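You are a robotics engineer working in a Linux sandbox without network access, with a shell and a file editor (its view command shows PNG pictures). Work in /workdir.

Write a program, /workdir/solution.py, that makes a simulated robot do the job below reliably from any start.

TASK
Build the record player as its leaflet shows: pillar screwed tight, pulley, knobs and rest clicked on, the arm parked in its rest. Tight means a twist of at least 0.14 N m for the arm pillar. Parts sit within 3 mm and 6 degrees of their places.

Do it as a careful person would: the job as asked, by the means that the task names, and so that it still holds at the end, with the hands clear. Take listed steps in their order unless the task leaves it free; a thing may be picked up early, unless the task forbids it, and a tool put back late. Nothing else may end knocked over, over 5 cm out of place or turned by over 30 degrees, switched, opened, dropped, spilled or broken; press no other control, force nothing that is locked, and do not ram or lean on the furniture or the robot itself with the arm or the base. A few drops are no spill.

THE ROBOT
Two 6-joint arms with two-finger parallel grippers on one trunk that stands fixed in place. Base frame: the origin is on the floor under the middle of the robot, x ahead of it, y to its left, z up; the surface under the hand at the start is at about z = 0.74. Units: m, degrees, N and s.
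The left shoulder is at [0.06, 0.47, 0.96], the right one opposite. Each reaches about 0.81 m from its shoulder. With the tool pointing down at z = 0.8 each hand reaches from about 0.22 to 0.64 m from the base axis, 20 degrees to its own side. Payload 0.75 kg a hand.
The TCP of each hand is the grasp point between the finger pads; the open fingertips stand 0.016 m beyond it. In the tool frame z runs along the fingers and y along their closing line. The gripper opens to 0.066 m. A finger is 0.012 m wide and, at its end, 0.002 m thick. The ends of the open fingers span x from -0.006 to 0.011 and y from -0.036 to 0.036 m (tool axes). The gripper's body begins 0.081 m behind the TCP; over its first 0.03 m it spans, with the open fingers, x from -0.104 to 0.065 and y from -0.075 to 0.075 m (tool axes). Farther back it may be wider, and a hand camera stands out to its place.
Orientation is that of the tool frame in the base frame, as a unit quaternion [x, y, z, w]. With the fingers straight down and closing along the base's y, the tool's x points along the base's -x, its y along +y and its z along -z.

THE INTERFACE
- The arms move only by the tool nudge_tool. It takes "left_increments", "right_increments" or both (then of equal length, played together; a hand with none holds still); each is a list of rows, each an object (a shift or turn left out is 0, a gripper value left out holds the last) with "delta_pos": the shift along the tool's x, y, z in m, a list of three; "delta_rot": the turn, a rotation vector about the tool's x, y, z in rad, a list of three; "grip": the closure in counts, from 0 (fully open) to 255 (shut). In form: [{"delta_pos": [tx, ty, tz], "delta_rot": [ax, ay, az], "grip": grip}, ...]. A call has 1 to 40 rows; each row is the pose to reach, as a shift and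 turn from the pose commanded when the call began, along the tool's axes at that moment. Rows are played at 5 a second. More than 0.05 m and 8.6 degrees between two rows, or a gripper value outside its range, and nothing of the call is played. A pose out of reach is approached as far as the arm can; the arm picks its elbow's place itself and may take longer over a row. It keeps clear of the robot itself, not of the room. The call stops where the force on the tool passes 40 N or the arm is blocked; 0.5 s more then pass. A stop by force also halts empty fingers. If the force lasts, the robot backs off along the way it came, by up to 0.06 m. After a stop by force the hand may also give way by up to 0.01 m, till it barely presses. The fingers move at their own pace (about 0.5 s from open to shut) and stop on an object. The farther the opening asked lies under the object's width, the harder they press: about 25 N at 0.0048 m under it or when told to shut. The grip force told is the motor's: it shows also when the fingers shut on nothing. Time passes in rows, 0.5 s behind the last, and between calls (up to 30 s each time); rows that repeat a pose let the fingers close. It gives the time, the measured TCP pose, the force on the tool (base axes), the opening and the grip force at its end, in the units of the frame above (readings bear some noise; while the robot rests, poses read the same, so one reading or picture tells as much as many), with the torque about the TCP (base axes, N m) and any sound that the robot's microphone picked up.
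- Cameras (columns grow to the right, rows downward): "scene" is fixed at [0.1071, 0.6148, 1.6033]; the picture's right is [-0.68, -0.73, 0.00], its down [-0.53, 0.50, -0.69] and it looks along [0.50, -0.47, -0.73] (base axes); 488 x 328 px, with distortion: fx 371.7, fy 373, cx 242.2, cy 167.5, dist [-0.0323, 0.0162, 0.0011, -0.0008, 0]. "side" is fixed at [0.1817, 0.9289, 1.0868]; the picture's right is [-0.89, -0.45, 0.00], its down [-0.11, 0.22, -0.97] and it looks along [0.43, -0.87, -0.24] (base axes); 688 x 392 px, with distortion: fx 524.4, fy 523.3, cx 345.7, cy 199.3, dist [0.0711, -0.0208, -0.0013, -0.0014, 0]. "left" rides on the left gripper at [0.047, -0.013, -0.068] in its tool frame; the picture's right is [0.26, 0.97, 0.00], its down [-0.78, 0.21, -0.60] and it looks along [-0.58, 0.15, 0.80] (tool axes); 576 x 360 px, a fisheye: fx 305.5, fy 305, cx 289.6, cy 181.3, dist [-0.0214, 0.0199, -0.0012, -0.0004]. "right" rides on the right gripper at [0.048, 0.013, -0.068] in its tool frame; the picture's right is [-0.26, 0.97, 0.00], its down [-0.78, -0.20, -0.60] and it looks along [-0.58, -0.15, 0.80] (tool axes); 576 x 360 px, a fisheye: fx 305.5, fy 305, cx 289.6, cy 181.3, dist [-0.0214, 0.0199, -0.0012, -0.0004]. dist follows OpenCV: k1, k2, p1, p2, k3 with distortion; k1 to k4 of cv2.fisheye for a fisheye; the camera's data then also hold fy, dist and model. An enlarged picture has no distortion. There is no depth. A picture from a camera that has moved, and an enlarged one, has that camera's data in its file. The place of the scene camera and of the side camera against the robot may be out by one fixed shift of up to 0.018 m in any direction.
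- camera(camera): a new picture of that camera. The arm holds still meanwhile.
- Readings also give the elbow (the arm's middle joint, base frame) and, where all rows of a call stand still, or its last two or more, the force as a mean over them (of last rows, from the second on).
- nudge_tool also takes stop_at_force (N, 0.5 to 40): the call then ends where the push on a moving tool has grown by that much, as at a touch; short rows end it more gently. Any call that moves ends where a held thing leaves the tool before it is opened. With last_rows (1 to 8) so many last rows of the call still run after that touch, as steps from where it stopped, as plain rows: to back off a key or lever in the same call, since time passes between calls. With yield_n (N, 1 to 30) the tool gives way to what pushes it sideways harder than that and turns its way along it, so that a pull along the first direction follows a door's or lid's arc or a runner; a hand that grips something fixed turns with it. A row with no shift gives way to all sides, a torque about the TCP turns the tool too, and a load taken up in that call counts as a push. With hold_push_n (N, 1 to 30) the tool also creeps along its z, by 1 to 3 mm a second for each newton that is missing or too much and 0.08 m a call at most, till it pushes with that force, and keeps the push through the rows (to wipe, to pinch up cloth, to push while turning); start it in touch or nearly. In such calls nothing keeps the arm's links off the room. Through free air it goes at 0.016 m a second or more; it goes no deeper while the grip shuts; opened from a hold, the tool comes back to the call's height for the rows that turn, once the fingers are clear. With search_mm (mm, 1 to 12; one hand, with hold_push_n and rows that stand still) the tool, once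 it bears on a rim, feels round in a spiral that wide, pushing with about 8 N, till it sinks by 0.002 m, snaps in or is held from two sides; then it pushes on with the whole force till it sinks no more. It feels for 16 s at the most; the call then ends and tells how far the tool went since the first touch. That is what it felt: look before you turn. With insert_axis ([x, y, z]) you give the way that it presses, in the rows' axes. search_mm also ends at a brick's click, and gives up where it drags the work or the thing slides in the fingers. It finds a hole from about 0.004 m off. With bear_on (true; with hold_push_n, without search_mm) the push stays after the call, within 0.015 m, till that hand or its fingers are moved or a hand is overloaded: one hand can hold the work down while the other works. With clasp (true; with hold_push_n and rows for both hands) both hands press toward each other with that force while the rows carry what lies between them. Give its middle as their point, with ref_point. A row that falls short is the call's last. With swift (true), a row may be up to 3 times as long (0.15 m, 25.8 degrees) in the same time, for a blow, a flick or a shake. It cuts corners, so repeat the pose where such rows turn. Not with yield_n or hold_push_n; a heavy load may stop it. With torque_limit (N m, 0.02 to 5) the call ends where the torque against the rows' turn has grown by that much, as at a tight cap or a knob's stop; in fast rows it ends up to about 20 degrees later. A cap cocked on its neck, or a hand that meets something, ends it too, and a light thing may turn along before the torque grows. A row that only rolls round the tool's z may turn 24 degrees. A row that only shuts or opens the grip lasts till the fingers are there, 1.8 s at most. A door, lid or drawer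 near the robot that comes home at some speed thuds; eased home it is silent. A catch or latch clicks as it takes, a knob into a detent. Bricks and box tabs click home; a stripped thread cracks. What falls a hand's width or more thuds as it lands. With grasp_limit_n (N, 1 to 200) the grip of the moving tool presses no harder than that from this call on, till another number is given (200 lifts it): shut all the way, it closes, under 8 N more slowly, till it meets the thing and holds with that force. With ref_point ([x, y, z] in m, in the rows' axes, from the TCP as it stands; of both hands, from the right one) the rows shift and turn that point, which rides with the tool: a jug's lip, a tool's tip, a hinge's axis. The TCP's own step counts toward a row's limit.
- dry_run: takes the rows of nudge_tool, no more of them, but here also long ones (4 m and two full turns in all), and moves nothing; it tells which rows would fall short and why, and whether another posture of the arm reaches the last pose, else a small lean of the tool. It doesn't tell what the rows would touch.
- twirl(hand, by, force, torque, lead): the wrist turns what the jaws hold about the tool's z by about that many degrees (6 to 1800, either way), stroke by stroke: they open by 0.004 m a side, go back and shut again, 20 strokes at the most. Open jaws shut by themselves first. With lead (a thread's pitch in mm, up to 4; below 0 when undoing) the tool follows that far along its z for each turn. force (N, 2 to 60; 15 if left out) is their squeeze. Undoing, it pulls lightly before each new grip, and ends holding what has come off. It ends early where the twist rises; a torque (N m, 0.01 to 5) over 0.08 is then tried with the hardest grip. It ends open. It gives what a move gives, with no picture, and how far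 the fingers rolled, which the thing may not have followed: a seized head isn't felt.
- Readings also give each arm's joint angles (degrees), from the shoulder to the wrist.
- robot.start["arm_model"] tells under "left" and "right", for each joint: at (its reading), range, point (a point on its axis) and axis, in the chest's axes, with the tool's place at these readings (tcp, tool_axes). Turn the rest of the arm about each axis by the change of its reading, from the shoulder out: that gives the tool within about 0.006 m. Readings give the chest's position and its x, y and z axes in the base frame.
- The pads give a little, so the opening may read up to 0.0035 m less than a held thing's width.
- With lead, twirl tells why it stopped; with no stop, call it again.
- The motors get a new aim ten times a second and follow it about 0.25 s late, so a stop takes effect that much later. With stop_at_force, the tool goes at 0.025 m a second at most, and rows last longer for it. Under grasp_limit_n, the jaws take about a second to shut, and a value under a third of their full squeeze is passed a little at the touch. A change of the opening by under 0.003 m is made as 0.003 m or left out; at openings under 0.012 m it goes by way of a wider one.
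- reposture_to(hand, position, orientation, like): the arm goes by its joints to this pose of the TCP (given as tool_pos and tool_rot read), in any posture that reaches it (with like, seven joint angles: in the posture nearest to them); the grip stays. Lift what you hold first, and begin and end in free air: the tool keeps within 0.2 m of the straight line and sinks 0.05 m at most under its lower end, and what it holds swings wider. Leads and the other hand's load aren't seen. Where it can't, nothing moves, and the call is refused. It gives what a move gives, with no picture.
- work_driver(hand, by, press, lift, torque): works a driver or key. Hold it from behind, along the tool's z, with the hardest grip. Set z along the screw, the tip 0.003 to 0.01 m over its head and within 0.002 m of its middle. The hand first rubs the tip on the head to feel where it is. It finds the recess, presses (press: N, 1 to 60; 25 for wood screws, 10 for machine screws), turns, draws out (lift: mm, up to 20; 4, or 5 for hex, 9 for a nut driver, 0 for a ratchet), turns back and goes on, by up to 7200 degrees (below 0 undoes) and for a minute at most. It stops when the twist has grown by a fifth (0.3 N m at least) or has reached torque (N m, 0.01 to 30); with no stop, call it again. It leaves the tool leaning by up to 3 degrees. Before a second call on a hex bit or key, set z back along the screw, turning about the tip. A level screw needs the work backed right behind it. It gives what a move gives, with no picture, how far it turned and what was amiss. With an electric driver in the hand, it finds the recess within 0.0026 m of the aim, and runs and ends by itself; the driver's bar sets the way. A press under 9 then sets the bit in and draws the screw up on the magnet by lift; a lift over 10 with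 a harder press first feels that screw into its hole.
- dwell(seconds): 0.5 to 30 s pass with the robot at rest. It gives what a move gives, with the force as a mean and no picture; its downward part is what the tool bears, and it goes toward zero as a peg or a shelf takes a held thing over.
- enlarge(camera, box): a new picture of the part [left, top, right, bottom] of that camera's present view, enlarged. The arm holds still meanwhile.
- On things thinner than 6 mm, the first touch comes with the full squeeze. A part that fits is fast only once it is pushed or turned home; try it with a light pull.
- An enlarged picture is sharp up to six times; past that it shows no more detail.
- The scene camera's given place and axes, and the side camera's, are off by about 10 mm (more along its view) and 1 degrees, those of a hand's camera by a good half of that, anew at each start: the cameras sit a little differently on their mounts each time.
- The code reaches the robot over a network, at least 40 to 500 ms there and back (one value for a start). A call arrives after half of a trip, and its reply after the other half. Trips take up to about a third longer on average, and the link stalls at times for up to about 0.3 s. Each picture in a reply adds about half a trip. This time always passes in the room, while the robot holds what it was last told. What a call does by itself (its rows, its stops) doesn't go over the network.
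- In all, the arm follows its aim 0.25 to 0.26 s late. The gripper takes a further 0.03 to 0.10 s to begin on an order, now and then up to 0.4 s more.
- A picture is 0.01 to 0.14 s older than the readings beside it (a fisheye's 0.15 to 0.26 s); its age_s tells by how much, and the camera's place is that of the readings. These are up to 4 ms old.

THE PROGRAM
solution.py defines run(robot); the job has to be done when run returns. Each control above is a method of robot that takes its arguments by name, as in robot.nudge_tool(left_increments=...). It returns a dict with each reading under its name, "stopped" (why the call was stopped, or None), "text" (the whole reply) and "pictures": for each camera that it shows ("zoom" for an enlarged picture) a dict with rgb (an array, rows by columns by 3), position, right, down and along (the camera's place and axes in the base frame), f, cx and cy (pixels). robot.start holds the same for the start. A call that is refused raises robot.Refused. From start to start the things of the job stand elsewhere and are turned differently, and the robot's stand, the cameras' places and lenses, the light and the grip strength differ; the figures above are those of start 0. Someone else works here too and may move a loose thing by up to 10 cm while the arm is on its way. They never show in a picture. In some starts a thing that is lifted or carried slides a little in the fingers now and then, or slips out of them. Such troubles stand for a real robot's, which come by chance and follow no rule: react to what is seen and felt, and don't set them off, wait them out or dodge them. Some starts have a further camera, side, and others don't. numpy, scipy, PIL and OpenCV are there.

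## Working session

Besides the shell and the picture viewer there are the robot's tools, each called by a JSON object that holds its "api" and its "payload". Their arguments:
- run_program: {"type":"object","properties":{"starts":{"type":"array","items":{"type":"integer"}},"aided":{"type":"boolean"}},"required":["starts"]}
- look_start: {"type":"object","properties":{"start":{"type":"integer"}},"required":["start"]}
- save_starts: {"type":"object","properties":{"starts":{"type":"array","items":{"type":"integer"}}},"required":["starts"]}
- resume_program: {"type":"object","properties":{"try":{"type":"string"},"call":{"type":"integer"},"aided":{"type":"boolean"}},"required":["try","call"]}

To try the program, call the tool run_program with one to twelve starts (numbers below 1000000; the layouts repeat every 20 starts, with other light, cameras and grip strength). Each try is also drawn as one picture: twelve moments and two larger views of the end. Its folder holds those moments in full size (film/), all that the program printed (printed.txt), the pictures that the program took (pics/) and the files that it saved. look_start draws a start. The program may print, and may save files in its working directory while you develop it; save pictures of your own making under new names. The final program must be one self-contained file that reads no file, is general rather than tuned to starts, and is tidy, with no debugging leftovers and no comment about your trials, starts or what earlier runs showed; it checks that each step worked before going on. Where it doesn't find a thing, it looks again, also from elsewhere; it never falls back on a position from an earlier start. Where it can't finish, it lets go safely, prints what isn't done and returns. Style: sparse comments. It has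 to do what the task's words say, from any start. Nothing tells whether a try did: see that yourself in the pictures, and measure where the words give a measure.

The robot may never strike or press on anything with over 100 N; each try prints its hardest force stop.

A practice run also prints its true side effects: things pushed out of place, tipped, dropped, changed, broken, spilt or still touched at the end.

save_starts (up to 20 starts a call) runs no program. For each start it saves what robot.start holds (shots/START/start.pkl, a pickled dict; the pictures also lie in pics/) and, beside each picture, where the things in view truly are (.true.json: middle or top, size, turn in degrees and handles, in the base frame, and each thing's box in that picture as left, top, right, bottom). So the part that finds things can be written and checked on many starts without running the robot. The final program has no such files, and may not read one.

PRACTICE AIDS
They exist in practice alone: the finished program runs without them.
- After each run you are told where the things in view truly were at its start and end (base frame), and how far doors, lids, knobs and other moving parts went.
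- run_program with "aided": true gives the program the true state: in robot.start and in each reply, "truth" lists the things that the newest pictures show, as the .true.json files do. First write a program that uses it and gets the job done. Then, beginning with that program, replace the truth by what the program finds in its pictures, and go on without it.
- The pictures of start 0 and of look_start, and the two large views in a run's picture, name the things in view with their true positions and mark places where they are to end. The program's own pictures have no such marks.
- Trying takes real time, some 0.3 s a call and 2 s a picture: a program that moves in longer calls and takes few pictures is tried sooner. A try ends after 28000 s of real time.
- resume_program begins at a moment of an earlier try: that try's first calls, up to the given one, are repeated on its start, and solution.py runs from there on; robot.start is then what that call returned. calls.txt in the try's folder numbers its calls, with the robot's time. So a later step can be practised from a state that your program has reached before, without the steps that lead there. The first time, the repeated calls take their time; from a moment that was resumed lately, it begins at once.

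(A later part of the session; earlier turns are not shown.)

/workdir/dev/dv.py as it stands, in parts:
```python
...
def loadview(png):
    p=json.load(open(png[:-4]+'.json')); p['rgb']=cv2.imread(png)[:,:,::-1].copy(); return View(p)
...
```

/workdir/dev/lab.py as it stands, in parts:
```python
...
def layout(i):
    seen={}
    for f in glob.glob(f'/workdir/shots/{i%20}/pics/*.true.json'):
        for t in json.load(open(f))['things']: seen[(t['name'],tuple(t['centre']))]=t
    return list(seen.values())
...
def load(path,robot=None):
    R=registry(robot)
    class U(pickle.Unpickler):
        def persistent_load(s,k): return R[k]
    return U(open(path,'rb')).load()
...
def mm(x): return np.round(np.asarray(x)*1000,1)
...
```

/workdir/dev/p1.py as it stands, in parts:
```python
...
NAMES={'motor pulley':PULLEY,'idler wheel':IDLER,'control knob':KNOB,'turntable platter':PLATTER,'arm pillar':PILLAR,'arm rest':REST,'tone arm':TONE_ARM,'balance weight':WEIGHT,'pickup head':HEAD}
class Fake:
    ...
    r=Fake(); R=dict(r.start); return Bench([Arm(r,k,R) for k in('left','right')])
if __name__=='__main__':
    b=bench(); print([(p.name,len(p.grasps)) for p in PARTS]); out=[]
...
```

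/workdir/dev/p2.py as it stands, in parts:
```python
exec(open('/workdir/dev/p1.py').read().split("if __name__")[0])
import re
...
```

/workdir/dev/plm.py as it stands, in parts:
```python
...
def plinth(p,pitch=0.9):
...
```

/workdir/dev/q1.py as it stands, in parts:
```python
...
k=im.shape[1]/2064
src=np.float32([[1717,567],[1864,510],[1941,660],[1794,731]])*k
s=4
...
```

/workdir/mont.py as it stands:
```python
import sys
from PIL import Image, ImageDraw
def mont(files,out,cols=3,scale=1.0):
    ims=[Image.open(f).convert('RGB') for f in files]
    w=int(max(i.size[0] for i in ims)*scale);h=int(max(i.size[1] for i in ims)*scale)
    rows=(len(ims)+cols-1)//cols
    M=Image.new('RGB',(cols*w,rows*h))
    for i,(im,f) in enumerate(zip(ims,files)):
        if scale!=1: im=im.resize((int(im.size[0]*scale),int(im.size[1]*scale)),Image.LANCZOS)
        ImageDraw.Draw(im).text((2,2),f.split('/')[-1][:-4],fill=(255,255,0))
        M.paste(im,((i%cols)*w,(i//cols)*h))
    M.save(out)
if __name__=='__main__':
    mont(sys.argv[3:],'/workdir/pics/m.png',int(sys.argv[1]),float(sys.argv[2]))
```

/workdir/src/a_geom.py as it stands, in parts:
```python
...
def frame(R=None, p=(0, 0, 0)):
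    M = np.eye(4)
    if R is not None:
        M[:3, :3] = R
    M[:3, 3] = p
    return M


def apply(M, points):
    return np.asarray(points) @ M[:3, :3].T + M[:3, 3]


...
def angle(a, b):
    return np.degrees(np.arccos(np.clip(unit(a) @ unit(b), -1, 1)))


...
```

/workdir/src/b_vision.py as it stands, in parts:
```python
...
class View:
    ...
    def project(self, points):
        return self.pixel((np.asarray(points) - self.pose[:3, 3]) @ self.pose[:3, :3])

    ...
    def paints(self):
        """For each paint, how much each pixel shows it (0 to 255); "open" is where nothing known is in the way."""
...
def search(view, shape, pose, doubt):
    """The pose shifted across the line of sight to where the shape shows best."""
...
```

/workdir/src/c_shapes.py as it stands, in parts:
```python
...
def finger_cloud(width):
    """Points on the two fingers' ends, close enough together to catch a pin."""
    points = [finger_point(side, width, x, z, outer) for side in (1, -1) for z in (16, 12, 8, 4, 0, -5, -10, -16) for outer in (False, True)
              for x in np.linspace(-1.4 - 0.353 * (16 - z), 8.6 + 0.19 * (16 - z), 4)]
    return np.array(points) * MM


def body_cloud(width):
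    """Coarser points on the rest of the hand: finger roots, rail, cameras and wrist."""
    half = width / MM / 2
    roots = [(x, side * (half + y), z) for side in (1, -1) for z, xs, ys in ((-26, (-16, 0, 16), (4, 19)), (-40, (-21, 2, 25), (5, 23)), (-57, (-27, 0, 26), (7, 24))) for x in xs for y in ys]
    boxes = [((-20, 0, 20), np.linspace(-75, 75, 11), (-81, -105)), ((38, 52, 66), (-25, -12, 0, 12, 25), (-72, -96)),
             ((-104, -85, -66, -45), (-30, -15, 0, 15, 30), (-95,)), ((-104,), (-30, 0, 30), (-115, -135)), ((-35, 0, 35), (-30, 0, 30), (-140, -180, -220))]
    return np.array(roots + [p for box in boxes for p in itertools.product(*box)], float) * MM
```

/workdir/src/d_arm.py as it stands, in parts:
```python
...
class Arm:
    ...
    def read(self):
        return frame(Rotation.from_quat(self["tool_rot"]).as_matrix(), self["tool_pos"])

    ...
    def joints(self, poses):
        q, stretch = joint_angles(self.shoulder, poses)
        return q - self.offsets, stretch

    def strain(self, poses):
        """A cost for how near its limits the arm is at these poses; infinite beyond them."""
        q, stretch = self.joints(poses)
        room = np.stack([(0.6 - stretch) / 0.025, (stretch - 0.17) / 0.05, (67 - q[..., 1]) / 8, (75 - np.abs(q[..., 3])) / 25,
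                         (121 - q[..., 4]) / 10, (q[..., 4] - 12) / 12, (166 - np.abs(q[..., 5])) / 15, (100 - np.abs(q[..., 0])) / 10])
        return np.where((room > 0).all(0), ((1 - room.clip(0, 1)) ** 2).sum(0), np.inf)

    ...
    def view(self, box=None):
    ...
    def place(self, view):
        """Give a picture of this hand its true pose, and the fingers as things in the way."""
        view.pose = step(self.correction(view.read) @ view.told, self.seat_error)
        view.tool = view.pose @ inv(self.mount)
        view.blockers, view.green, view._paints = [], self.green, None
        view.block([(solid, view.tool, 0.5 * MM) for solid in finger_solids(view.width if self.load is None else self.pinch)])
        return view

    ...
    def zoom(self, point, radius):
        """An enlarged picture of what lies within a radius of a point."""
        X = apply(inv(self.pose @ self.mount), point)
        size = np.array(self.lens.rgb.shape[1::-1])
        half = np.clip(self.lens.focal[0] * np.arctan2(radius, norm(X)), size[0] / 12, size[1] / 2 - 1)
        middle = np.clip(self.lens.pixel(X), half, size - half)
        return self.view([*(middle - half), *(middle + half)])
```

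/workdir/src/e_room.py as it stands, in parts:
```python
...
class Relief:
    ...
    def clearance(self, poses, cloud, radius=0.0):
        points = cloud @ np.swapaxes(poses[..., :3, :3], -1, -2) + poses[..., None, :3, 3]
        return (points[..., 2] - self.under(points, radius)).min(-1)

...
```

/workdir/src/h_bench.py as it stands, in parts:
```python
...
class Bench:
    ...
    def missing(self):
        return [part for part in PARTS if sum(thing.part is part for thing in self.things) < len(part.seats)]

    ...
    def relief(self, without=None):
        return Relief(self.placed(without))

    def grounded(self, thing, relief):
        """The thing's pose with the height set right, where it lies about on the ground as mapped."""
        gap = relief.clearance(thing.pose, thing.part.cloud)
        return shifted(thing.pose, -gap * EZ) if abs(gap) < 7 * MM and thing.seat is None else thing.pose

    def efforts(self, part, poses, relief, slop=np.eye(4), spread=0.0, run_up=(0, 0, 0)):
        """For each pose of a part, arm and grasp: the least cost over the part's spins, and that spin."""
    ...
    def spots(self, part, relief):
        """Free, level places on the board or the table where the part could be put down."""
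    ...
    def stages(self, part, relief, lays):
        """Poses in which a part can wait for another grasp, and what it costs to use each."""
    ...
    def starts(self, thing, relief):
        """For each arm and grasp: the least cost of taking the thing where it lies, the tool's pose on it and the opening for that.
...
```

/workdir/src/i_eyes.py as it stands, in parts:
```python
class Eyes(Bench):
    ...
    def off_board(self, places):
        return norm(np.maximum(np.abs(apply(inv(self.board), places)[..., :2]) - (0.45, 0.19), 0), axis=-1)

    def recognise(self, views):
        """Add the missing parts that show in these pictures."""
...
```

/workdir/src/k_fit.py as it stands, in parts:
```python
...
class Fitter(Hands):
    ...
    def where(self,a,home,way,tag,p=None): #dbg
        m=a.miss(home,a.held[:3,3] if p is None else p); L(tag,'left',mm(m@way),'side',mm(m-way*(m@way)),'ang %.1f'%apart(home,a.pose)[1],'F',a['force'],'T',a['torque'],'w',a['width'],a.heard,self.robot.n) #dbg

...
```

```bash
cd /workdir; cat > dev/q2.py <<'E'
exec(open('/workdir/dev/p1.py').read().split("if __name__")[0])
L=print
b=load('runs/024_start81/ck_519.pkl',Fake()); part=TONE_ARM; t=[t for t in b.things if t.part is part][0]; R=b.relief(t); arm=b.arms[1]
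pose=b.grounded(t,R); print(mm(pose[:3,3]))
T=np.concatenate([pose@part.grasps@s for s,a in SLOPS]); A=np.repeat([a for s,a in SLOPS],len(part.grasps)); W=np.tile(part.widths,len(SLOPS))
ok=np.isfinite(arm.strain(T))&(T[:,2,2]<-0.3)&(abs(T[:,2,1])<0.87); print(ok.sum())
rows=[]
for M,a,w in zip(T[ok],A[ok],W[ok]):
    o=w+2*GAP+0.4*MM*a; rows.append((R.clearance(M,finger_cloud(o),2*MM),R.clearance(M,body_cloud(o),9*MM),a,w,angle(M[:3,2],-EZ),M[2,1],arm.strain(M)))
for r in sorted(rows,key=lambda r:-min(r[0],r[1]-0.003))[:6]: print(np.round(r,4))
print('stretch min',min(arm.joints(T[T[:,2,2]<-0.3])[1]))
b=load('runs/024_start87/ck_84.pkl',Fake()); part=PULLEY; t=[t for t in b.things if t.part is part][0]; R=b.relief(t)
s,ap,op=b.starts(t,R); print([(k,round(s[0,k],1),round(angle((t.pose@ap[0,k])[:3,2],-EZ))) for k in np.where(np.isfinite(s[0]))[0]])
print(b.spots(part,R))
for lays in (part.lays[:1],part.lays[1:]):
    st,fee=b.stages(part,R,lays); c=b.efforts(part,st,R)[0]; print(len(st),[np.where(np.isfinite(c[:,i]).any(0))[0] for i in (0,1)])
c=b.efforts(part,(b.plinth@part.seats[0])[None],R,run_up=part.run_up)[0]; print([np.where(np.isfinite(c[0,i]))[0] for i in (0,1)])
E
python dev/q2.py
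```

```text
[ 697.  -274.3  760.7]
198
[ 0.001  0.009 47.413  0.008 36.877  0.123  0.119]
[ 0.001  0.025 47.413  0.008 36.877 -0.123  0.195]
[ 0.     0.026  0.     0.008 32.511 -0.493  0.359]
[-0.     0.022 47.413  0.008 32.143  0.193  0.357]
[-0.     0.029 47.413  0.008 32.143 -0.193  0.397]
[-0.     0.028 37.202  0.008 32.618 -0.228  0.542]
stretch min 0.4917398042287139
[(np.int64(11), np.float64(1.3), 9), (np.int64(12), np.float64(0.9), 1), (np.int64(13), np.float64(0.9), 6), (np.int64(14), np.float64(1.0), 14), (np.int64(32), np.float64(1.0), 29), (np.int64(33), np.float64(1.0), 21), (np.int64(34), np.float64(0.8), 14), (np.int64(35), np.float64(0.7), 6), (np.int64(36), np.float64(0.7), 1), (np.int64(37), np.float64(2.0), 9), (np.int64(59), np.float64(2.0), 9), (np.int64(60), np.float64(0.7), 1), (np.int64(61), np.float64(0.7), 6), (np.int64(62), np.float64(0.8), 14), (np.int64(63), np.float64(1.0), 21), (np.int64(64), np.float64(1.0), 29), (np.int64(82), np.float64(1.0), 14), (np.int64(83), np.float64(0.9), 6), (np.int64(84), np.float64(0.9), 1), (np.int64(85), np.float64(1.3), 9)]
[[ 0.325  0.     0.74 ]
 [ 0.4   -0.33   0.749]
 [ 0.4    0.345  0.749]
 [ 0.445 -0.195  0.749]
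 [ 0.445  0.15   0.749]
 [ 0.475  0.075  0.749]
 [ 0.505 -0.36   0.749]
 [ 0.505  0.345  0.749]]
8 [array([ 0,  1,  2,  3,  4,  5,  6, 40, 41, 42, 43, 44, 45, 46, 47, 48, 49, 50, 51, 52, 53, 54, 55, 56, 90, 91, 92, 93, 94, 95]), array([ 0,  1,  2,  3,  4,  5,  6, 40, 41, 42, 43, 44, 45, 46, 47, 48, 49, 50, 51, 52, 53, 54, 55, 56, 90, 91, 92, 93, 94, 95])]
192 [array([ 9, 10, 11, 12, 13, 14, 15, 33, 34, 35, 36, 37, 38, 39, 57, 58, 59, 60, 61, 62, 63, 81, 82, 83, 84, 85, 86, 87]), array([ 9, 10, 11, 12, 13, 14, 15, 33, 34, 35, 36, 37, 38, 39, 57, 58, 59, 60, 61, 62, 63, 81, 82, 83, 84, 85, 86, 87])]
[array([41, 55]), array([ 2,  3,  4,  5,  6,  7,  8, 40, 41, 42, 43, 44, 45, 46, 50, 51, 52, 53, 54, 55, 56, 88, 89, 90, 91, 92, 93, 94])]
```

```bash
cd /workdir; f() { sed -E 's/ +/ /g; s/\[ /[/g; s/ \]/]/g; s/np.float32//g' | cut -c1-150; }; awk '/found pillar \[316/{p=1} /call 381/{p=0} p' runs/024_start98/log.txt | grep -vE "^     feed [0-9-]" | f | head -40; cd runs/024_start98; python ../../mont.py 5 0.42 v_009.jpg v_069.jpg v_070.jpg v_071.jpg v_072.jpg v_073.jpg v_074.jpg v_075.jpg v_076.jpg v_080.jpg; ls pics/m.png ../../pics/m.png
```

```text
 found pillar [316. 66.9 762.5] tilt 37 0.59 68
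 feed go [0.7 0.8 0.4] [-0.6 -0.3 0.1] [-0.146 0.193 -0.166 0.473 -0.072 -0.321]
 feed go [2.2 -1.6 6.6] [-0.5 -0.1 0.2] [-0.154 -0.024 -0.799 -0.136 0.044 -0.369]
 feed go [-1. -0.3 0.3] [-0.3 0. -0.1] [0.063 -0.465 -0.873 -0.268 0.236 -0.259]
locate pillar 0.78 [-3.9 6.9 -0.8] [59.5 31.8 11.] [69, 70]
plan pillar right stage [0.486 -0.33 0.764] z98 cost 0.5 0.1 7.5 w22/30 tilt 7 8
 feed go [-1.3 -0.4 -4.] [0.6 -0.7 0.] [0.161 -0.59 -0.848 -0.485 0.295 0.068]
 feed go [2.2 -3.4 8.5] [1.3 0.3 -0.5] [0.013 0.39 -0.318 0.151 0.055 -0.146]
 feed go [0.9 1.2 3.4] [-0.3 0. -0.4] [-0.09 -0.179 -0.311 0.768 0.055 -0.319]
locate pillar 0.68 [-0.5 -0.5 1.6] [-0.1 0.1 -2.1] [71, 72]
plan pillar right stage [0.486 -0.33 0.764] z98 cost 0.2 0.1 7.5 w22/30 tilt 8 8
 feed go [-0.8 -0.8 1.1] [0.2 -0.2 -0.] [-0.043 -0.403 -0.419 0.819 0.115 -0.057]
pregrasp met 0.84 [0.6 0.1 -1.7] [0.2 -0.4 -0.] 73
at grasp True [0.8 -1.4 0.3] [-0.1 -0. 0.3]
held met 0.70 [-0.7 -0.2 0.] [-0.1 -0.1 -0.8] w 0.0194 74
 feed go [-3.2 -5.6 -9.2] [1.5 -0.6 -0.] [-0.046 -1.019 -0.118 1.196 -0.468 -0.387]
held met 0.75 [-0.1 -0.3 -0.] [-0.2 0.5 -0.3] w 0.0194 75
== CK staged call 377 t 720 cpu 123
 feed go [-4.8 2.6 -6.2] [-0.7 -0.8 0.6] [-0.024 -0.581 -0.015 0.725 -0.384 -0.172]
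 feed go [1.1 1.6 -1.9] [-0.6 0.2 -0.4] [0.037 -0.212 0.086 0.478 -0.397 -0.166]
locate pillar 0.61 [-4. 26.4 33.] [117. -46.8 54.3] [76, 77]
../../pics/m.pngls: cannot access 'pics/m.png': No such file or directory
```

View /workdir/pics/m.png

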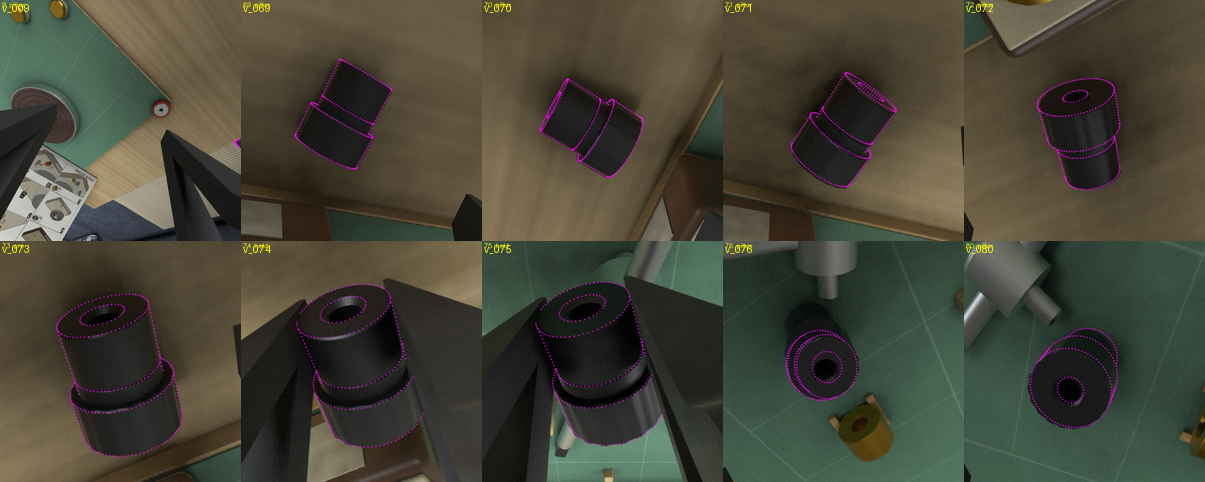

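```bash
cd /workdir; cat > dev/q3.py <<'E'
exec(open('/workdir/dev/p1.py').read().split("if __name__")[0])
import re
for d in sorted(sum([glob.glob(f'runs/{r}_start*') for r in sys.argv[1:]],[])):
    m=re.search(r'CK surveyed call (\d+)',open(d+'/log.txt').read())
    if not m: continue
    b=load(f'{d}/ck_{m[1]}.pkl',Fake()); n=int(d.split('start')[1]); T=layout(n); o=[]
    c=[np.array(t['centre']) for t in T if t['name']=='player plinth'][0]; sh=(b.plinth[:3,3]-c)*(1,1,0)
    for t in b.things:
        k=min([x for x in T if NAMES.get(x['name']) is t.part],key=lambda x:norm(t.middle-x['centre']))
        e=norm((t.middle-k['centre']-sh)[:2]); 
        if e>0.012: o.append('%s %.0fmm'%(t.part.name,e*1000))
    print(d[5:],m[1],mm(sh[:2]),o,[p.name for p in b.missing()])
E
python dev/q3.py 022 024; grep -E "^pale|found tone" runs/024_start98/log.txt | sed 's/np.float32//g' | head -3; sed -n 1,140p src/b_vision.py | grep -n "def paints" 
```

```text
022_start60 45 [ 4.1 -5.3] [] []
022_start63 45 [ 1.2 -7.8] ['arm rest 840mm', 'pillar 863mm'] []
022_start65 45 [ 4.2 -1.4] [] []
022_start70 45 [8.4 3.3] [] []
024_start81 45 [1.8 2.3] [] []
024_start84 45 [-3.  -3.1] [] []
024_start86 45 [-4.2  8.4] ['knob 21mm', 'arm rest 12mm'] []
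024_start87 45 [-2.7  7.2] ['arm rest 15mm'] []
024_start88 49 [-1.1 -3.3] [] []
024_start89 45 [3.4 4.2] ['tone arm 14mm'] []
024_start91 45 [-0.3 -1. ] [] []
024_start92 45 [-7.  -6.9] [] []
024_start98 45 [-7.7 -1.5] ['pillar 552mm', 'arm rest 1096mm', 'tone arm 542mm'] []
024_start99 45 [2.3 0. ] [] []
pale [(' arm', (0.69), 1), (' arm', (0.65), 2), (' arm', (0.63), 2), (' arm', (0.6), 2), (' arm', (0.58), 2), (' arm', (0.44), 2)]
 found tone arm [697.6 202.2 756. ] tilt 171 0.69 11
pale [(' arm', (0.74), 2), (' arm', (0.74), 2), (' arm', (0.66), 1), (' arm', (0.56), 1), (' arm', (0.52), 1)]
66:    def paints(self):
```

```bash
cd /workdir; awk '/def paints/{p=1} /^def |^class /{if(p&&!/paints/)p=0} p' src/b_vision.py; awk '/^def match/{p=1;print;next} /^def |^class /{p=0} p' src/b_vision.py
```

```text
    def paints(self):
        """For each paint, how much each pixel shows it (0 to 255); "open" is where nothing known is in the way."""
        if self._paints is None:
            hues = self.hues() - self.green.astype(np.float32)
            odds = {name: np.exp(-((hues[..., 0] - a) ** 2 + (hues[..., 1] - b) ** 2) / (2 * s * s)) / s for name, (a, b, s) in HUES.items()}
            total = sum(odds.values()) + 1e-3
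            maps = {name: odd / total for name, odd in odds.items()}
            dark, glare = np.clip(-(hues[..., 2] + 0.15) / 0.4, 0, 1), np.clip((self.rgb[..., 0] - np.float32(205)) / 25, 0, 1)
            maps.update(cream=maps["cream"] + maps["grey"] * glare, black=maps["grey"] * dark, pale=maps["grey"] * (1 - dark), open=np.ones_like(dark))
            self._paints = {name: np.uint8(255 * m) for name, m in maps.items()}
            self.block(self.blockers)
        return self._paints

    def block(self, blockers):
        """Note things (solid, pose, margin) that hide what lies behind them."""
        if blockers is not self.blockers:
            self.blockers = self.blockers + blockers
        if self._paints is not None:
            free = self._paints["open"].copy()
            for solid, pose, _ in blockers:
                corners = apply(inv(self.pose) @ pose, solid.corners)
                if solid.paint not in ("brown", "cream") and corners[:, 2].min() > -0.02:
                    outline = cv2.convexHull(self.pixel(np.vstack([corners, (corners + corners[::-1]) / 2])).clip(-9999, 9999).astype(np.int32))
                    cv2.fillConvexPoly(free, outline, 0)
                    cv2.polylines(free, [outline], True, 0, 3 if solid.paint else 13)
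            self._paints = {name: m & free for name, m in self._paints.items()}

    def only(self, paint):
        """The same view with nothing but one paint in it."""
        view = copy.copy(self)
        view.rgb, view._tones = np.dstack([20 + self.paints()[paint] // 6] * 3), {}
        return view


def match(view, shape, poses, centre, reach):
    """Slide each pose of a shape levelly to where its paints lie best on the picture's. Gives the overlaps and the shifts."""
    eye, corners = view.pose[:3, 3], shape.corners
    extent = np.abs(on_level(eye, corners @ np.swapaxes(poses[:, :3, :3], 1, 2) + poses[:, None, :3, 3], centre[2]) - centre).max()
    cell = np.sqrt(extent * 0.04 * MM)
    half, slide = int(extent / cell) + 5, int(reach / cell)
    own = list({solid.paint for solid in shape.solids})
    maps = chart(view, {"open", "grey", "red", "brass", *own}, centre, half + slide, cell)
    busy = np.dstack([maps["open"], np.minimum(sum(maps[paint] for paint in maps if paint != "open"), 1)])
    scores, shifts = [], []
    for pose in poses:
        label = np.zeros((2 * half + 1,) * 2, np.uint8)
        for points, paint in sorted(((apply(pose, s.corners), s.paint) for s in shape.solids), key=lambda s: s[0][:, 2].mean() - 0.15 * norm(s[0].mean(0) - eye)):
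            cells = (on_level(eye, points, centre[2]) - centre)[:, :2] / cell + half
            cv2.fillConvexPoly(label, cv2.convexHull(np.round(cells * 16).astype(np.int32)), own.index(paint) + 1, cv2.LINE_8, 4)
        inside = (label > 0).astype(np.float32)
        ring = cv2.dilate(inside, np.ones((9, 9))) - inside
        common = sum(cv2.matchTemplate(maps[paint], np.float32(label == k + 1), cv2.TM_CCORR) for k, paint in enumerate(own))
        overlap = 1.15 * common / (cv2.matchTemplate(busy, np.dstack([inside, ring]), cv2.TM_CCORR) + 0.15 * inside.sum())
        row, column = np.unravel_index(overlap.argmax(), overlap.shape)
        scores.append(overlap[row, column])
        shifts.append((cell * (column - slide), cell * (row - slide), 0))
    return np.array(scores), np.array(shifts)
```

```bash
cd /workdir; sed -n 1,30p dev/dv.py | cut -c1-200; sed -n 1,64p src/b_vision.py; ls runs/024_start98/pics | head -12; cat runs/024_start98/pics/0[0-1]*zoom.json | head -c 700
```

```text
import glob,pickle,json,time,sys,os
for f in sorted(glob.glob('/workdir/src/[a-y]_*.py')): exec(compile(open(f).read(),f,'exec'))
np.set_printoptions(precision=3,suppress=True,linewidth=170)
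def shots(run):
    S=pickle.load(open(f'/workdir/runs/{run}/shots.pkl','rb'))
    for s in S:
        s['v']=View(s['p']); h=s['h']; r=s['r']
        if h in('left','right'): s['tool']=frame(Rotation.from_quat(r[h+'_tool_rot']).as_matrix(),r[h+'_tool_pos'])
    return S
def loadview(png):
    p=json.load(open(png[:-4]+'.json')); p['rgb']=cv2.imread(png)[:,:,::-1].copy(); return View(p)
def draw(view,items,scale=1,text=None):
    im=cv2.resize(view.rgb,None,fx=scale,fy=scale,interpolation=cv2.INTER_CUBIC) if scale!=1 else view.rgb.copy()
    im=np.ascontiguousarray(im)
    for (shape,pose),col in zip(items,[(255,0,255),(0,255,255),(255,255,0),(0,0,255)]*9):
        k,P,uv,n=visible_edges(view,shape,pose)
        for u in (uv+0.5)*scale-0.5: cv2.circle(im,tuple(int(x) for x in np.round(u*8)),8,col,-1,cv2.LINE_AA,3)
    if text: cv2.putText(im,text,(4,16),0,0.5,(255,255,0),1,cv2.LINE_AA)
    return im
def sheet(ims,cols=3,scale=1,out='/workdir/pics/m.png'):
    if scale!=1: ims=[cv2.resize(i,None,fx=scale,fy=scale,interpolation=cv2.INTER_AREA) for i in ims]
    h=max(i.shape[0] for i in ims);w=max(i.shape[1] for i in ims);rows=(len(ims)+cols-1)//cols
    M=np.zeros((rows*h,cols*w,3),np.uint8)
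    for k,i in enumerate(ims): M[k//cols*h:k//cols*h+i.shape[0],k%cols*w:k%cols*w+i.shape[1]]=i if i.ndim==3 else i[...,None]
    cv2.imwrite(out,M[:,:,::-1])
def sfit(view,shape,pose,reaches=(40,28,20,14,9,6,4,3,2,2),sig=(0.02,0.1)):
    lam=np.diag([1/sig[0]**2]*3+[1/sig[1]**2]*3)
    for reach in reaches:
        part=[]
        for v in group(view):
# Colours as seen from the board's green: log red/green, log blue/green, and their scatter.
HUES = {"green": (0, 0, 0.07), "wood": (0.42, -0.12, 0.07), "cream": (0.33, -0.01, 0.04), "grey": (0.26, 0.14, 0.07),
        "brown": (0.47, 0.08, 0.05), "red": (1.15, 0, 0.22), "brass": (0.45, -0.85, 0.22)}


class View:
    """A picture with its lens and the camera's pose."""

    def __init__(self, picture, pose=None):
        self.rgb = np.asarray(picture["rgb"])
        self.focal = np.array([picture["f"], picture.get("fy", picture["f"])], float)
        self.centre = np.array([picture["cx"], picture["cy"]], float)
        self.model = picture.get("model")
        self.dist = np.array(picture.get("dist", [0] * 5), float)
        u, _, v = np.linalg.svd(np.array([picture[k] for k in ("right", "down", "along")], float).T)
        self.told = frame(u @ v, picture["position"])
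        self.pose = self.told if pose is None else pose
        self.blockers, self.green = [], None
        self._tones, self._paints = {}, None

    def pixel(self, X):
        xy = X[..., :2]
        k = self.dist
        if self.model == "fisheye":
            r = norm(xy, axis=-1, keepdims=True) + 1e-12
            t = np.arctan2(r, X[..., 2:])
            xy = xy / r * t * np.polyval([k[3], k[2], k[1], k[0], 1], t * t)
        else:
            xy = xy / np.maximum(X[..., 2:], 1e-4)
            if self.model:
                r2 = np.minimum((xy * xy).sum(-1, keepdims=True), 2)
                xy = xy * (1 + r2 * (k[0] + r2 * k[1]))
        return xy * self.focal + self.centre

    def project(self, points):
        return self.pixel((np.asarray(points) - self.pose[:3, 3]) @ self.pose[:3, :3])

    def ray(self, uv):
        """The line of sight through a pixel of a picture without distortion."""
        return self.pose[:3, :3] @ unit(np.r_[(uv - self.centre) / self.focal, 1])

    def inside(self, uv, margin=2):
        h, w = self.rgb.shape[:2]
        return (uv[..., 0] > margin) & (uv[..., 0] < w - 1 - margin) & (uv[..., 1] > margin) & (uv[..., 1] < h - 1 - margin)

    def tones(self, blur):
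        if blur not in self._tones:
            r, g, b = cv2.split(np.log(cv2.GaussianBlur(self.rgb.astype(np.float32), (0, 0), 0.6) + 20))
            self._tones[blur] = cv2.GaussianBlur(np.dstack([0.5 * (r + g + b), 1.3 * (r - g), 1.3 * (b - g)]), (0, 0), np.sqrt(blur ** 2 - 0.36))
        return self._tones[blur]

    def grain(self, blur):
        """The direction of the edges near each pixel, as a vector at twice their angle."""
        if ("grain", blur) not in self._tones:
            gy, gx = np.gradient(self.tones(1.0), axis=(0, 1))
            xx, yy, xy = (gx * gx).sum(2), (gy * gy).sum(2), (gx * gy).sum(2)
            field = np.dstack([xx - yy, 2 * xy]) / (xx + yy + 0.04 ** 2)[..., None]
            self._tones["grain", blur] = cv2.GaussianBlur(field, (0, 0), blur) * np.hypot(1, blur / 1.6)
        return self._tones["grain", blur]

    def hues(self):
        """For each pixel: the logs of red over green, of blue over green, and of green."""
        r, g, b = cv2.split(np.log(cv2.GaussianBlur(self.rgb.astype(np.float32), (0, 0), 1) + 4))
        return np.dstack([r - g, b - g, g])
000_left.json
000_left.png
000_right.json
000_right.png
000_scene.json
000_scene.png
000_side.json
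000_side.png
004_scene.json
004_scene.png
006_zoom.json
006_zoom.png
{"position": [0.3822, -0.1434, 1.0711], "right": [-0.4462, 0.8943, 0.0334], "down": [0.6369, 0.2911, 0.7139], "along": [0.6288, 0.3399, -0.6994], "f": 394.0, "cx": 291.3, "cy": 341.0, "age_s": 0.224}{"position": [0.3361, -0.0881, 1.0049], "right": [0.4692, 0.7135, 0.5206], "down": [0.4282, -0.6993, 0.5725], "along": [0.7724, -0.0457, -0.6335], "f": 394.0, "cx": 291.3, "cy": 341.0, "age_s": 0.202}{"position": [0.4346, -0.0169, 1.0881], "right": [0.9695, -0.0893, 0.2284], "down": [-0.1603, -0.9356, 0.3148], "along": [0.1856, -0.3418, -0.9212], "f": 394.0, "cx": 291.3, "cy": 341.0, "age_s": 0.219}{"position": [0.411, -0.2317, 0.9778], "right": [-0.9215, 0.1687, -0.3499], "down": [-0.2243, 0.504
```

```bash
cd /workdir; cat > dev/sv.py <<'E'
exec(open('/workdir/dev/p1.py').read().split("if __name__")[0])
import re
def survey_views(d):
    m=re.search(r'CK surveyed call (\d+)',open(d+'/log.txt').read())
    if not m: return None,None
    b=load(f'{d}/ck_{m[1]}.pkl',Fake()); views=[]
    T=open(d+'/texts.txt').read().split('--- ')[1:int(m[1])+1]
    sides=[re.search(r"'camera': '(\w+)'",t)[1] for t in T if t.split()[1]=='enlarge']
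    for side,f in zip(sides,sorted(glob.glob(d+'/pics/*zoom.png'))):
        v=loadview(f); a=b.arms[side=='right']; s=np.array(a.seats); told=frame(Rotation.from_matrix(s[:,:3,:3]).mean().as_matrix(),s[:,:3,3].mean(0))
        v.arm,v.read,v.width=a,v.told@inv(told),0.066
        if v.focal[0]<450: views.append(a.place(v))
    return b,views
def truths(b,n):
    T=layout(n); c=[np.array(t['centre']) for t in T if t['name']=='player plinth'][0]; sh=(b.plinth[:3,3]-c)*(1,1,0)
    return [(NAMES[t['name']],np.array(t['centre'])+sh) for t in T if t['name'] in NAMES]
E
cat > dev/q4.py <<'E'
exec(open('/workdir/dev/sv.py').read())
def L(*a): pass
def show(*a): pass
def ring(view,part,pose):
    maps=view.paints(); inside=np.zeros(maps['open'].shape,np.uint8)
    for s in part.shape.solids: cv2.fillConvexPoly(inside,cv2.convexHull(view.project(apply(pose,s.corners)).clip(-999,9999).astype(np.int32)),1)
    px=view.focal[0]/norm(apply(pose,part.middle)-view.pose[:3,3]); d=cv2.distanceTransform(1-inside,cv2.DIST_L2,3)/px
    r=(d>0.003)&(d<0.012); o=max(1,maps['open'][r].sum())
    return [round(maps[k][r].sum()/o,2) for k in ('green','wood','cream')]+[round(o/255/(2*np.pi*0.025*0.009*px*px),1)]
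idf=identify
for d in sys.argv[1:]:
    d='runs/'+d; b,views=survey_views(d); T=truths(b,int(d.split('start')[1])); b.things=[]; rows=[]
    def identify(vs,part,place,reach,tries):
        pose,s=idf(vs,part,place,reach,tries); mid=apply(pose,part.middle)
        true=[p for p,c in T if norm((c-mid)[:2])<0.025]
        if s>0.55 and (part in true or not true): rows.append(('TRUE ' if true else 'false',part.name,round(float(s),2),mm(mid[:2]).round(),'off %.2f'%b.off_board(mid),[list(map(float,ring(v,part,pose))) for v in vs]))
        return pose,s
    b.recognise(views); print(d,len(views))
    for r in rows:
        if r[0]=='false' or r[2]<0.72 or min(x[0] for x in r[5])<0.6: print('  ',*r)
E
python dev/q4.py 024_start98 022_start63 024_start99 & python dev/q4.py 024_start87 024_start88 024_start86 > /tmp/o2; wait; cat /tmp/o2
```

```text
runs/024_start98 20
   TRUE  idler wheel 0.83 [382. 416.] off 0.00 [[0.43, 0.55, 0.01, 1.3], [0.38, 0.59, 0.02, 1.2]]
   TRUE  pickup head 0.81 [ 516. -469.] off 0.01 [[0.0, 0.92, 0.01, 1.0], [0.0, 0.94, 0.01, 1.0]]
   TRUE  pillar 0.56 [355.  58.] off 0.00 [[0.74, 0.13, 0.04, 0.7], [0.52, 0.42, 0.03, 1.0]]
   TRUE  arm rest 0.58 [ 545. -461.] off 0.00 [[0.01, 0.9, 0.03, 1.1], [0.17, 0.7, 0.07, 1.1]]
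   TRUE  pillar 0.57 [358.  63.] off 0.00 [[0.41, 0.55, 0.02, 0.9]]
   false pillar 0.74 [308. 603.] off 0.16 [[0.0, 0.56, 0.34, 0.5]]
   false arm rest 0.74 [316. 610.] off 0.17 [[0.0, 0.55, 0.35, 0.5]]
   TRUE  pillar 0.58 [356.  75.] off 0.00 [[0.66, 0.31, 0.01, 0.5]]
   TRUE  tone arm 0.63 [ 500. -300.] off 0.00 [[0.99, 0.0, 0.0, 1.8], [1.0, 0.0, 0.0, 1.9]]
   false tone arm 0.6 [703. 136.] off 0.00 [[0.18, 0.59, 0.09, 1.6], [0.56, 0.16, 0.15, 1.5]]
   TRUE  tone arm 0.65 [ 502. -302.] off 0.00 [[1.0, 0.0, 0.0, 1.7], [1.0, 0.0, 0.0, 0.7]]
   false tone arm 0.69 [698. 202.] off 0.00 [[0.78, 0.03, 0.13, 0.8]]
   false tone arm 0.58 [781. 381.] off 0.06 [[0.73, 0.06, 0.13, 1.3], [0.41, 0.11, 0.35, 1.3]]
runs/024_start87 20
   TRUE  knob 0.78 [352. 188.] off 0.00 [[0.29, 0.69, 0.01, 1.0], [0.28, 0.68, 0.02, 0.8]]
   TRUE  pulley 0.75 [359.  85.] off 0.00 [[0.29, 0.68, 0.01, 0.7], [0.18, 0.4, 0.32, 0.7]]
   TRUE  pillar 0.66 [ 496. -299.] off 0.00 [[0.99, 0.0, 0.0, 0.9], [0.98, 0.0, 0.0, 0.9]]
   false arm rest 0.55 [713.  92.] off 0.00 [[0.37, 0.13, 0.18, 0.9], [0.59, 0.2, 0.04, 0.8]]
   false tone arm 0.61 [703. 180.] off 0.00 [[0.89, 0.0, 0.01, 1.4], [0.84, 0.0, 0.07, 1.2]]
   false tone arm 0.66 [683. 264.] off 0.00 [[0.9, 0.0, 0.0, 0.7]]
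   false tone arm 0.66 [706. 172.] off 0.00 [[0.89, 0.0, 0.02, 0.9], [0.85, 0.01, 0.11, 0.5]]
   false tone arm 0.67 [689. 351.] off 0.00 [[0.86, 0.06, 0.03, 1.3]]
runs/024_start88 22
   TRUE  idler wheel 0.82 [421. 195.] off 0.00 [[0.59, 0.39, 0.01, 1.4], [0.56, 0.42, 0.01, 1.1]]
   TRUE  knob 0.83 [508. 433.] off 0.00 [[0.52, 0.46, 0.02, 0.9], [0.55, 0.42, 0.01, 0.8]]
   false pillar 0.64 [337. 648.] off 0.20 [[0.0, 0.95, 0.04, 0.2]]
   false arm rest 0.59 [347. 649.] off 0.19 [[0.0, 0.95, 0.04, 0.2]]
   false tone arm 0.64 [774. 423.] off 0.00 [[0.33, 0.59, 0.03, 1.1]]
runs/024_start86 20
   TRUE  knob 0.7 [351. 358.] off 0.00 [[0.43, 0.55, 0.01, 0.8], [0.3, 0.68, 0.01, 1.0]]
   TRUE  knob 0.81 [578. 579.] off 0.00 [[0.49, 0.48, 0.02, 0.8], [0.52, 0.45, 0.02, 0.8]]
   false pulley 0.76 [585. 602.] off 0.00 [[0.1, 0.62, 0.12, 0.8]]
   TRUE  knob 0.79 [581. 593.] off 0.00 [[0.4, 0.54, 0.04, 0.9]]
   TRUE  pillar 0.69 [590. -12.] off 0.00 [[1.0, 0.0, 0.0, 1.1], [1.0, 0.0, 0.0, 0.8]]
   TRUE  pillar 0.6 [590.  -0.] off 0.00 [[1.0, 0.0, 0.0, 0.5]]
   false tone arm 0.66 [709. 436.] off 0.00 [[0.99, 0.0, 0.0, 1.3]]
   TRUE  tone arm 0.68 [691. 134.] off 0.00 [[0.53, 0.42, 0.03, 1.9], [0.75, 0.22, 0.02, 0.9]]Traceback (most recent call last):
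  File "/workdir/dev/q4.py", line 18, in <module>
    b.recognise(views); print(d,len(views))
    ~~~~~~~~~~~^^^^^^^
  File "/workdir/src/i_eyes.py", line 177, in recognise
    for part, pose, score, best in sorted(fits, key=lambda fit: self.doubt(*fit[:2]) - fit[2]):
                                   ~~~~~~^^^^^^^^^^^^^^^^^^^^^^^^^^^^^^^^^^^^^^^^^^^^^^^^^^^^^
  File "/workdir/src/i_eyes.py", line 177, in <lambda>
    for part, pose, score, best in sorted(fits, key=lambda fit: self.doubt(*fit[:2]) - fit[2]):
                                                                ~~~~~~~~~~^^^^^^^^^^
  File "/workdir/src/i_eyes.py", line 157, in doubt
    return 0.8 * self.off_board(place) + 0.06 * sum(ghost.part is part and norm(ghost.middle - place) < 0.035 for ghost in self.ghosts)
                                                                                                                           ^^^^^^^^^^^
AttributeError: 'Builder' object has no attribute 'ghosts'. Did you mean: 'host'?
```

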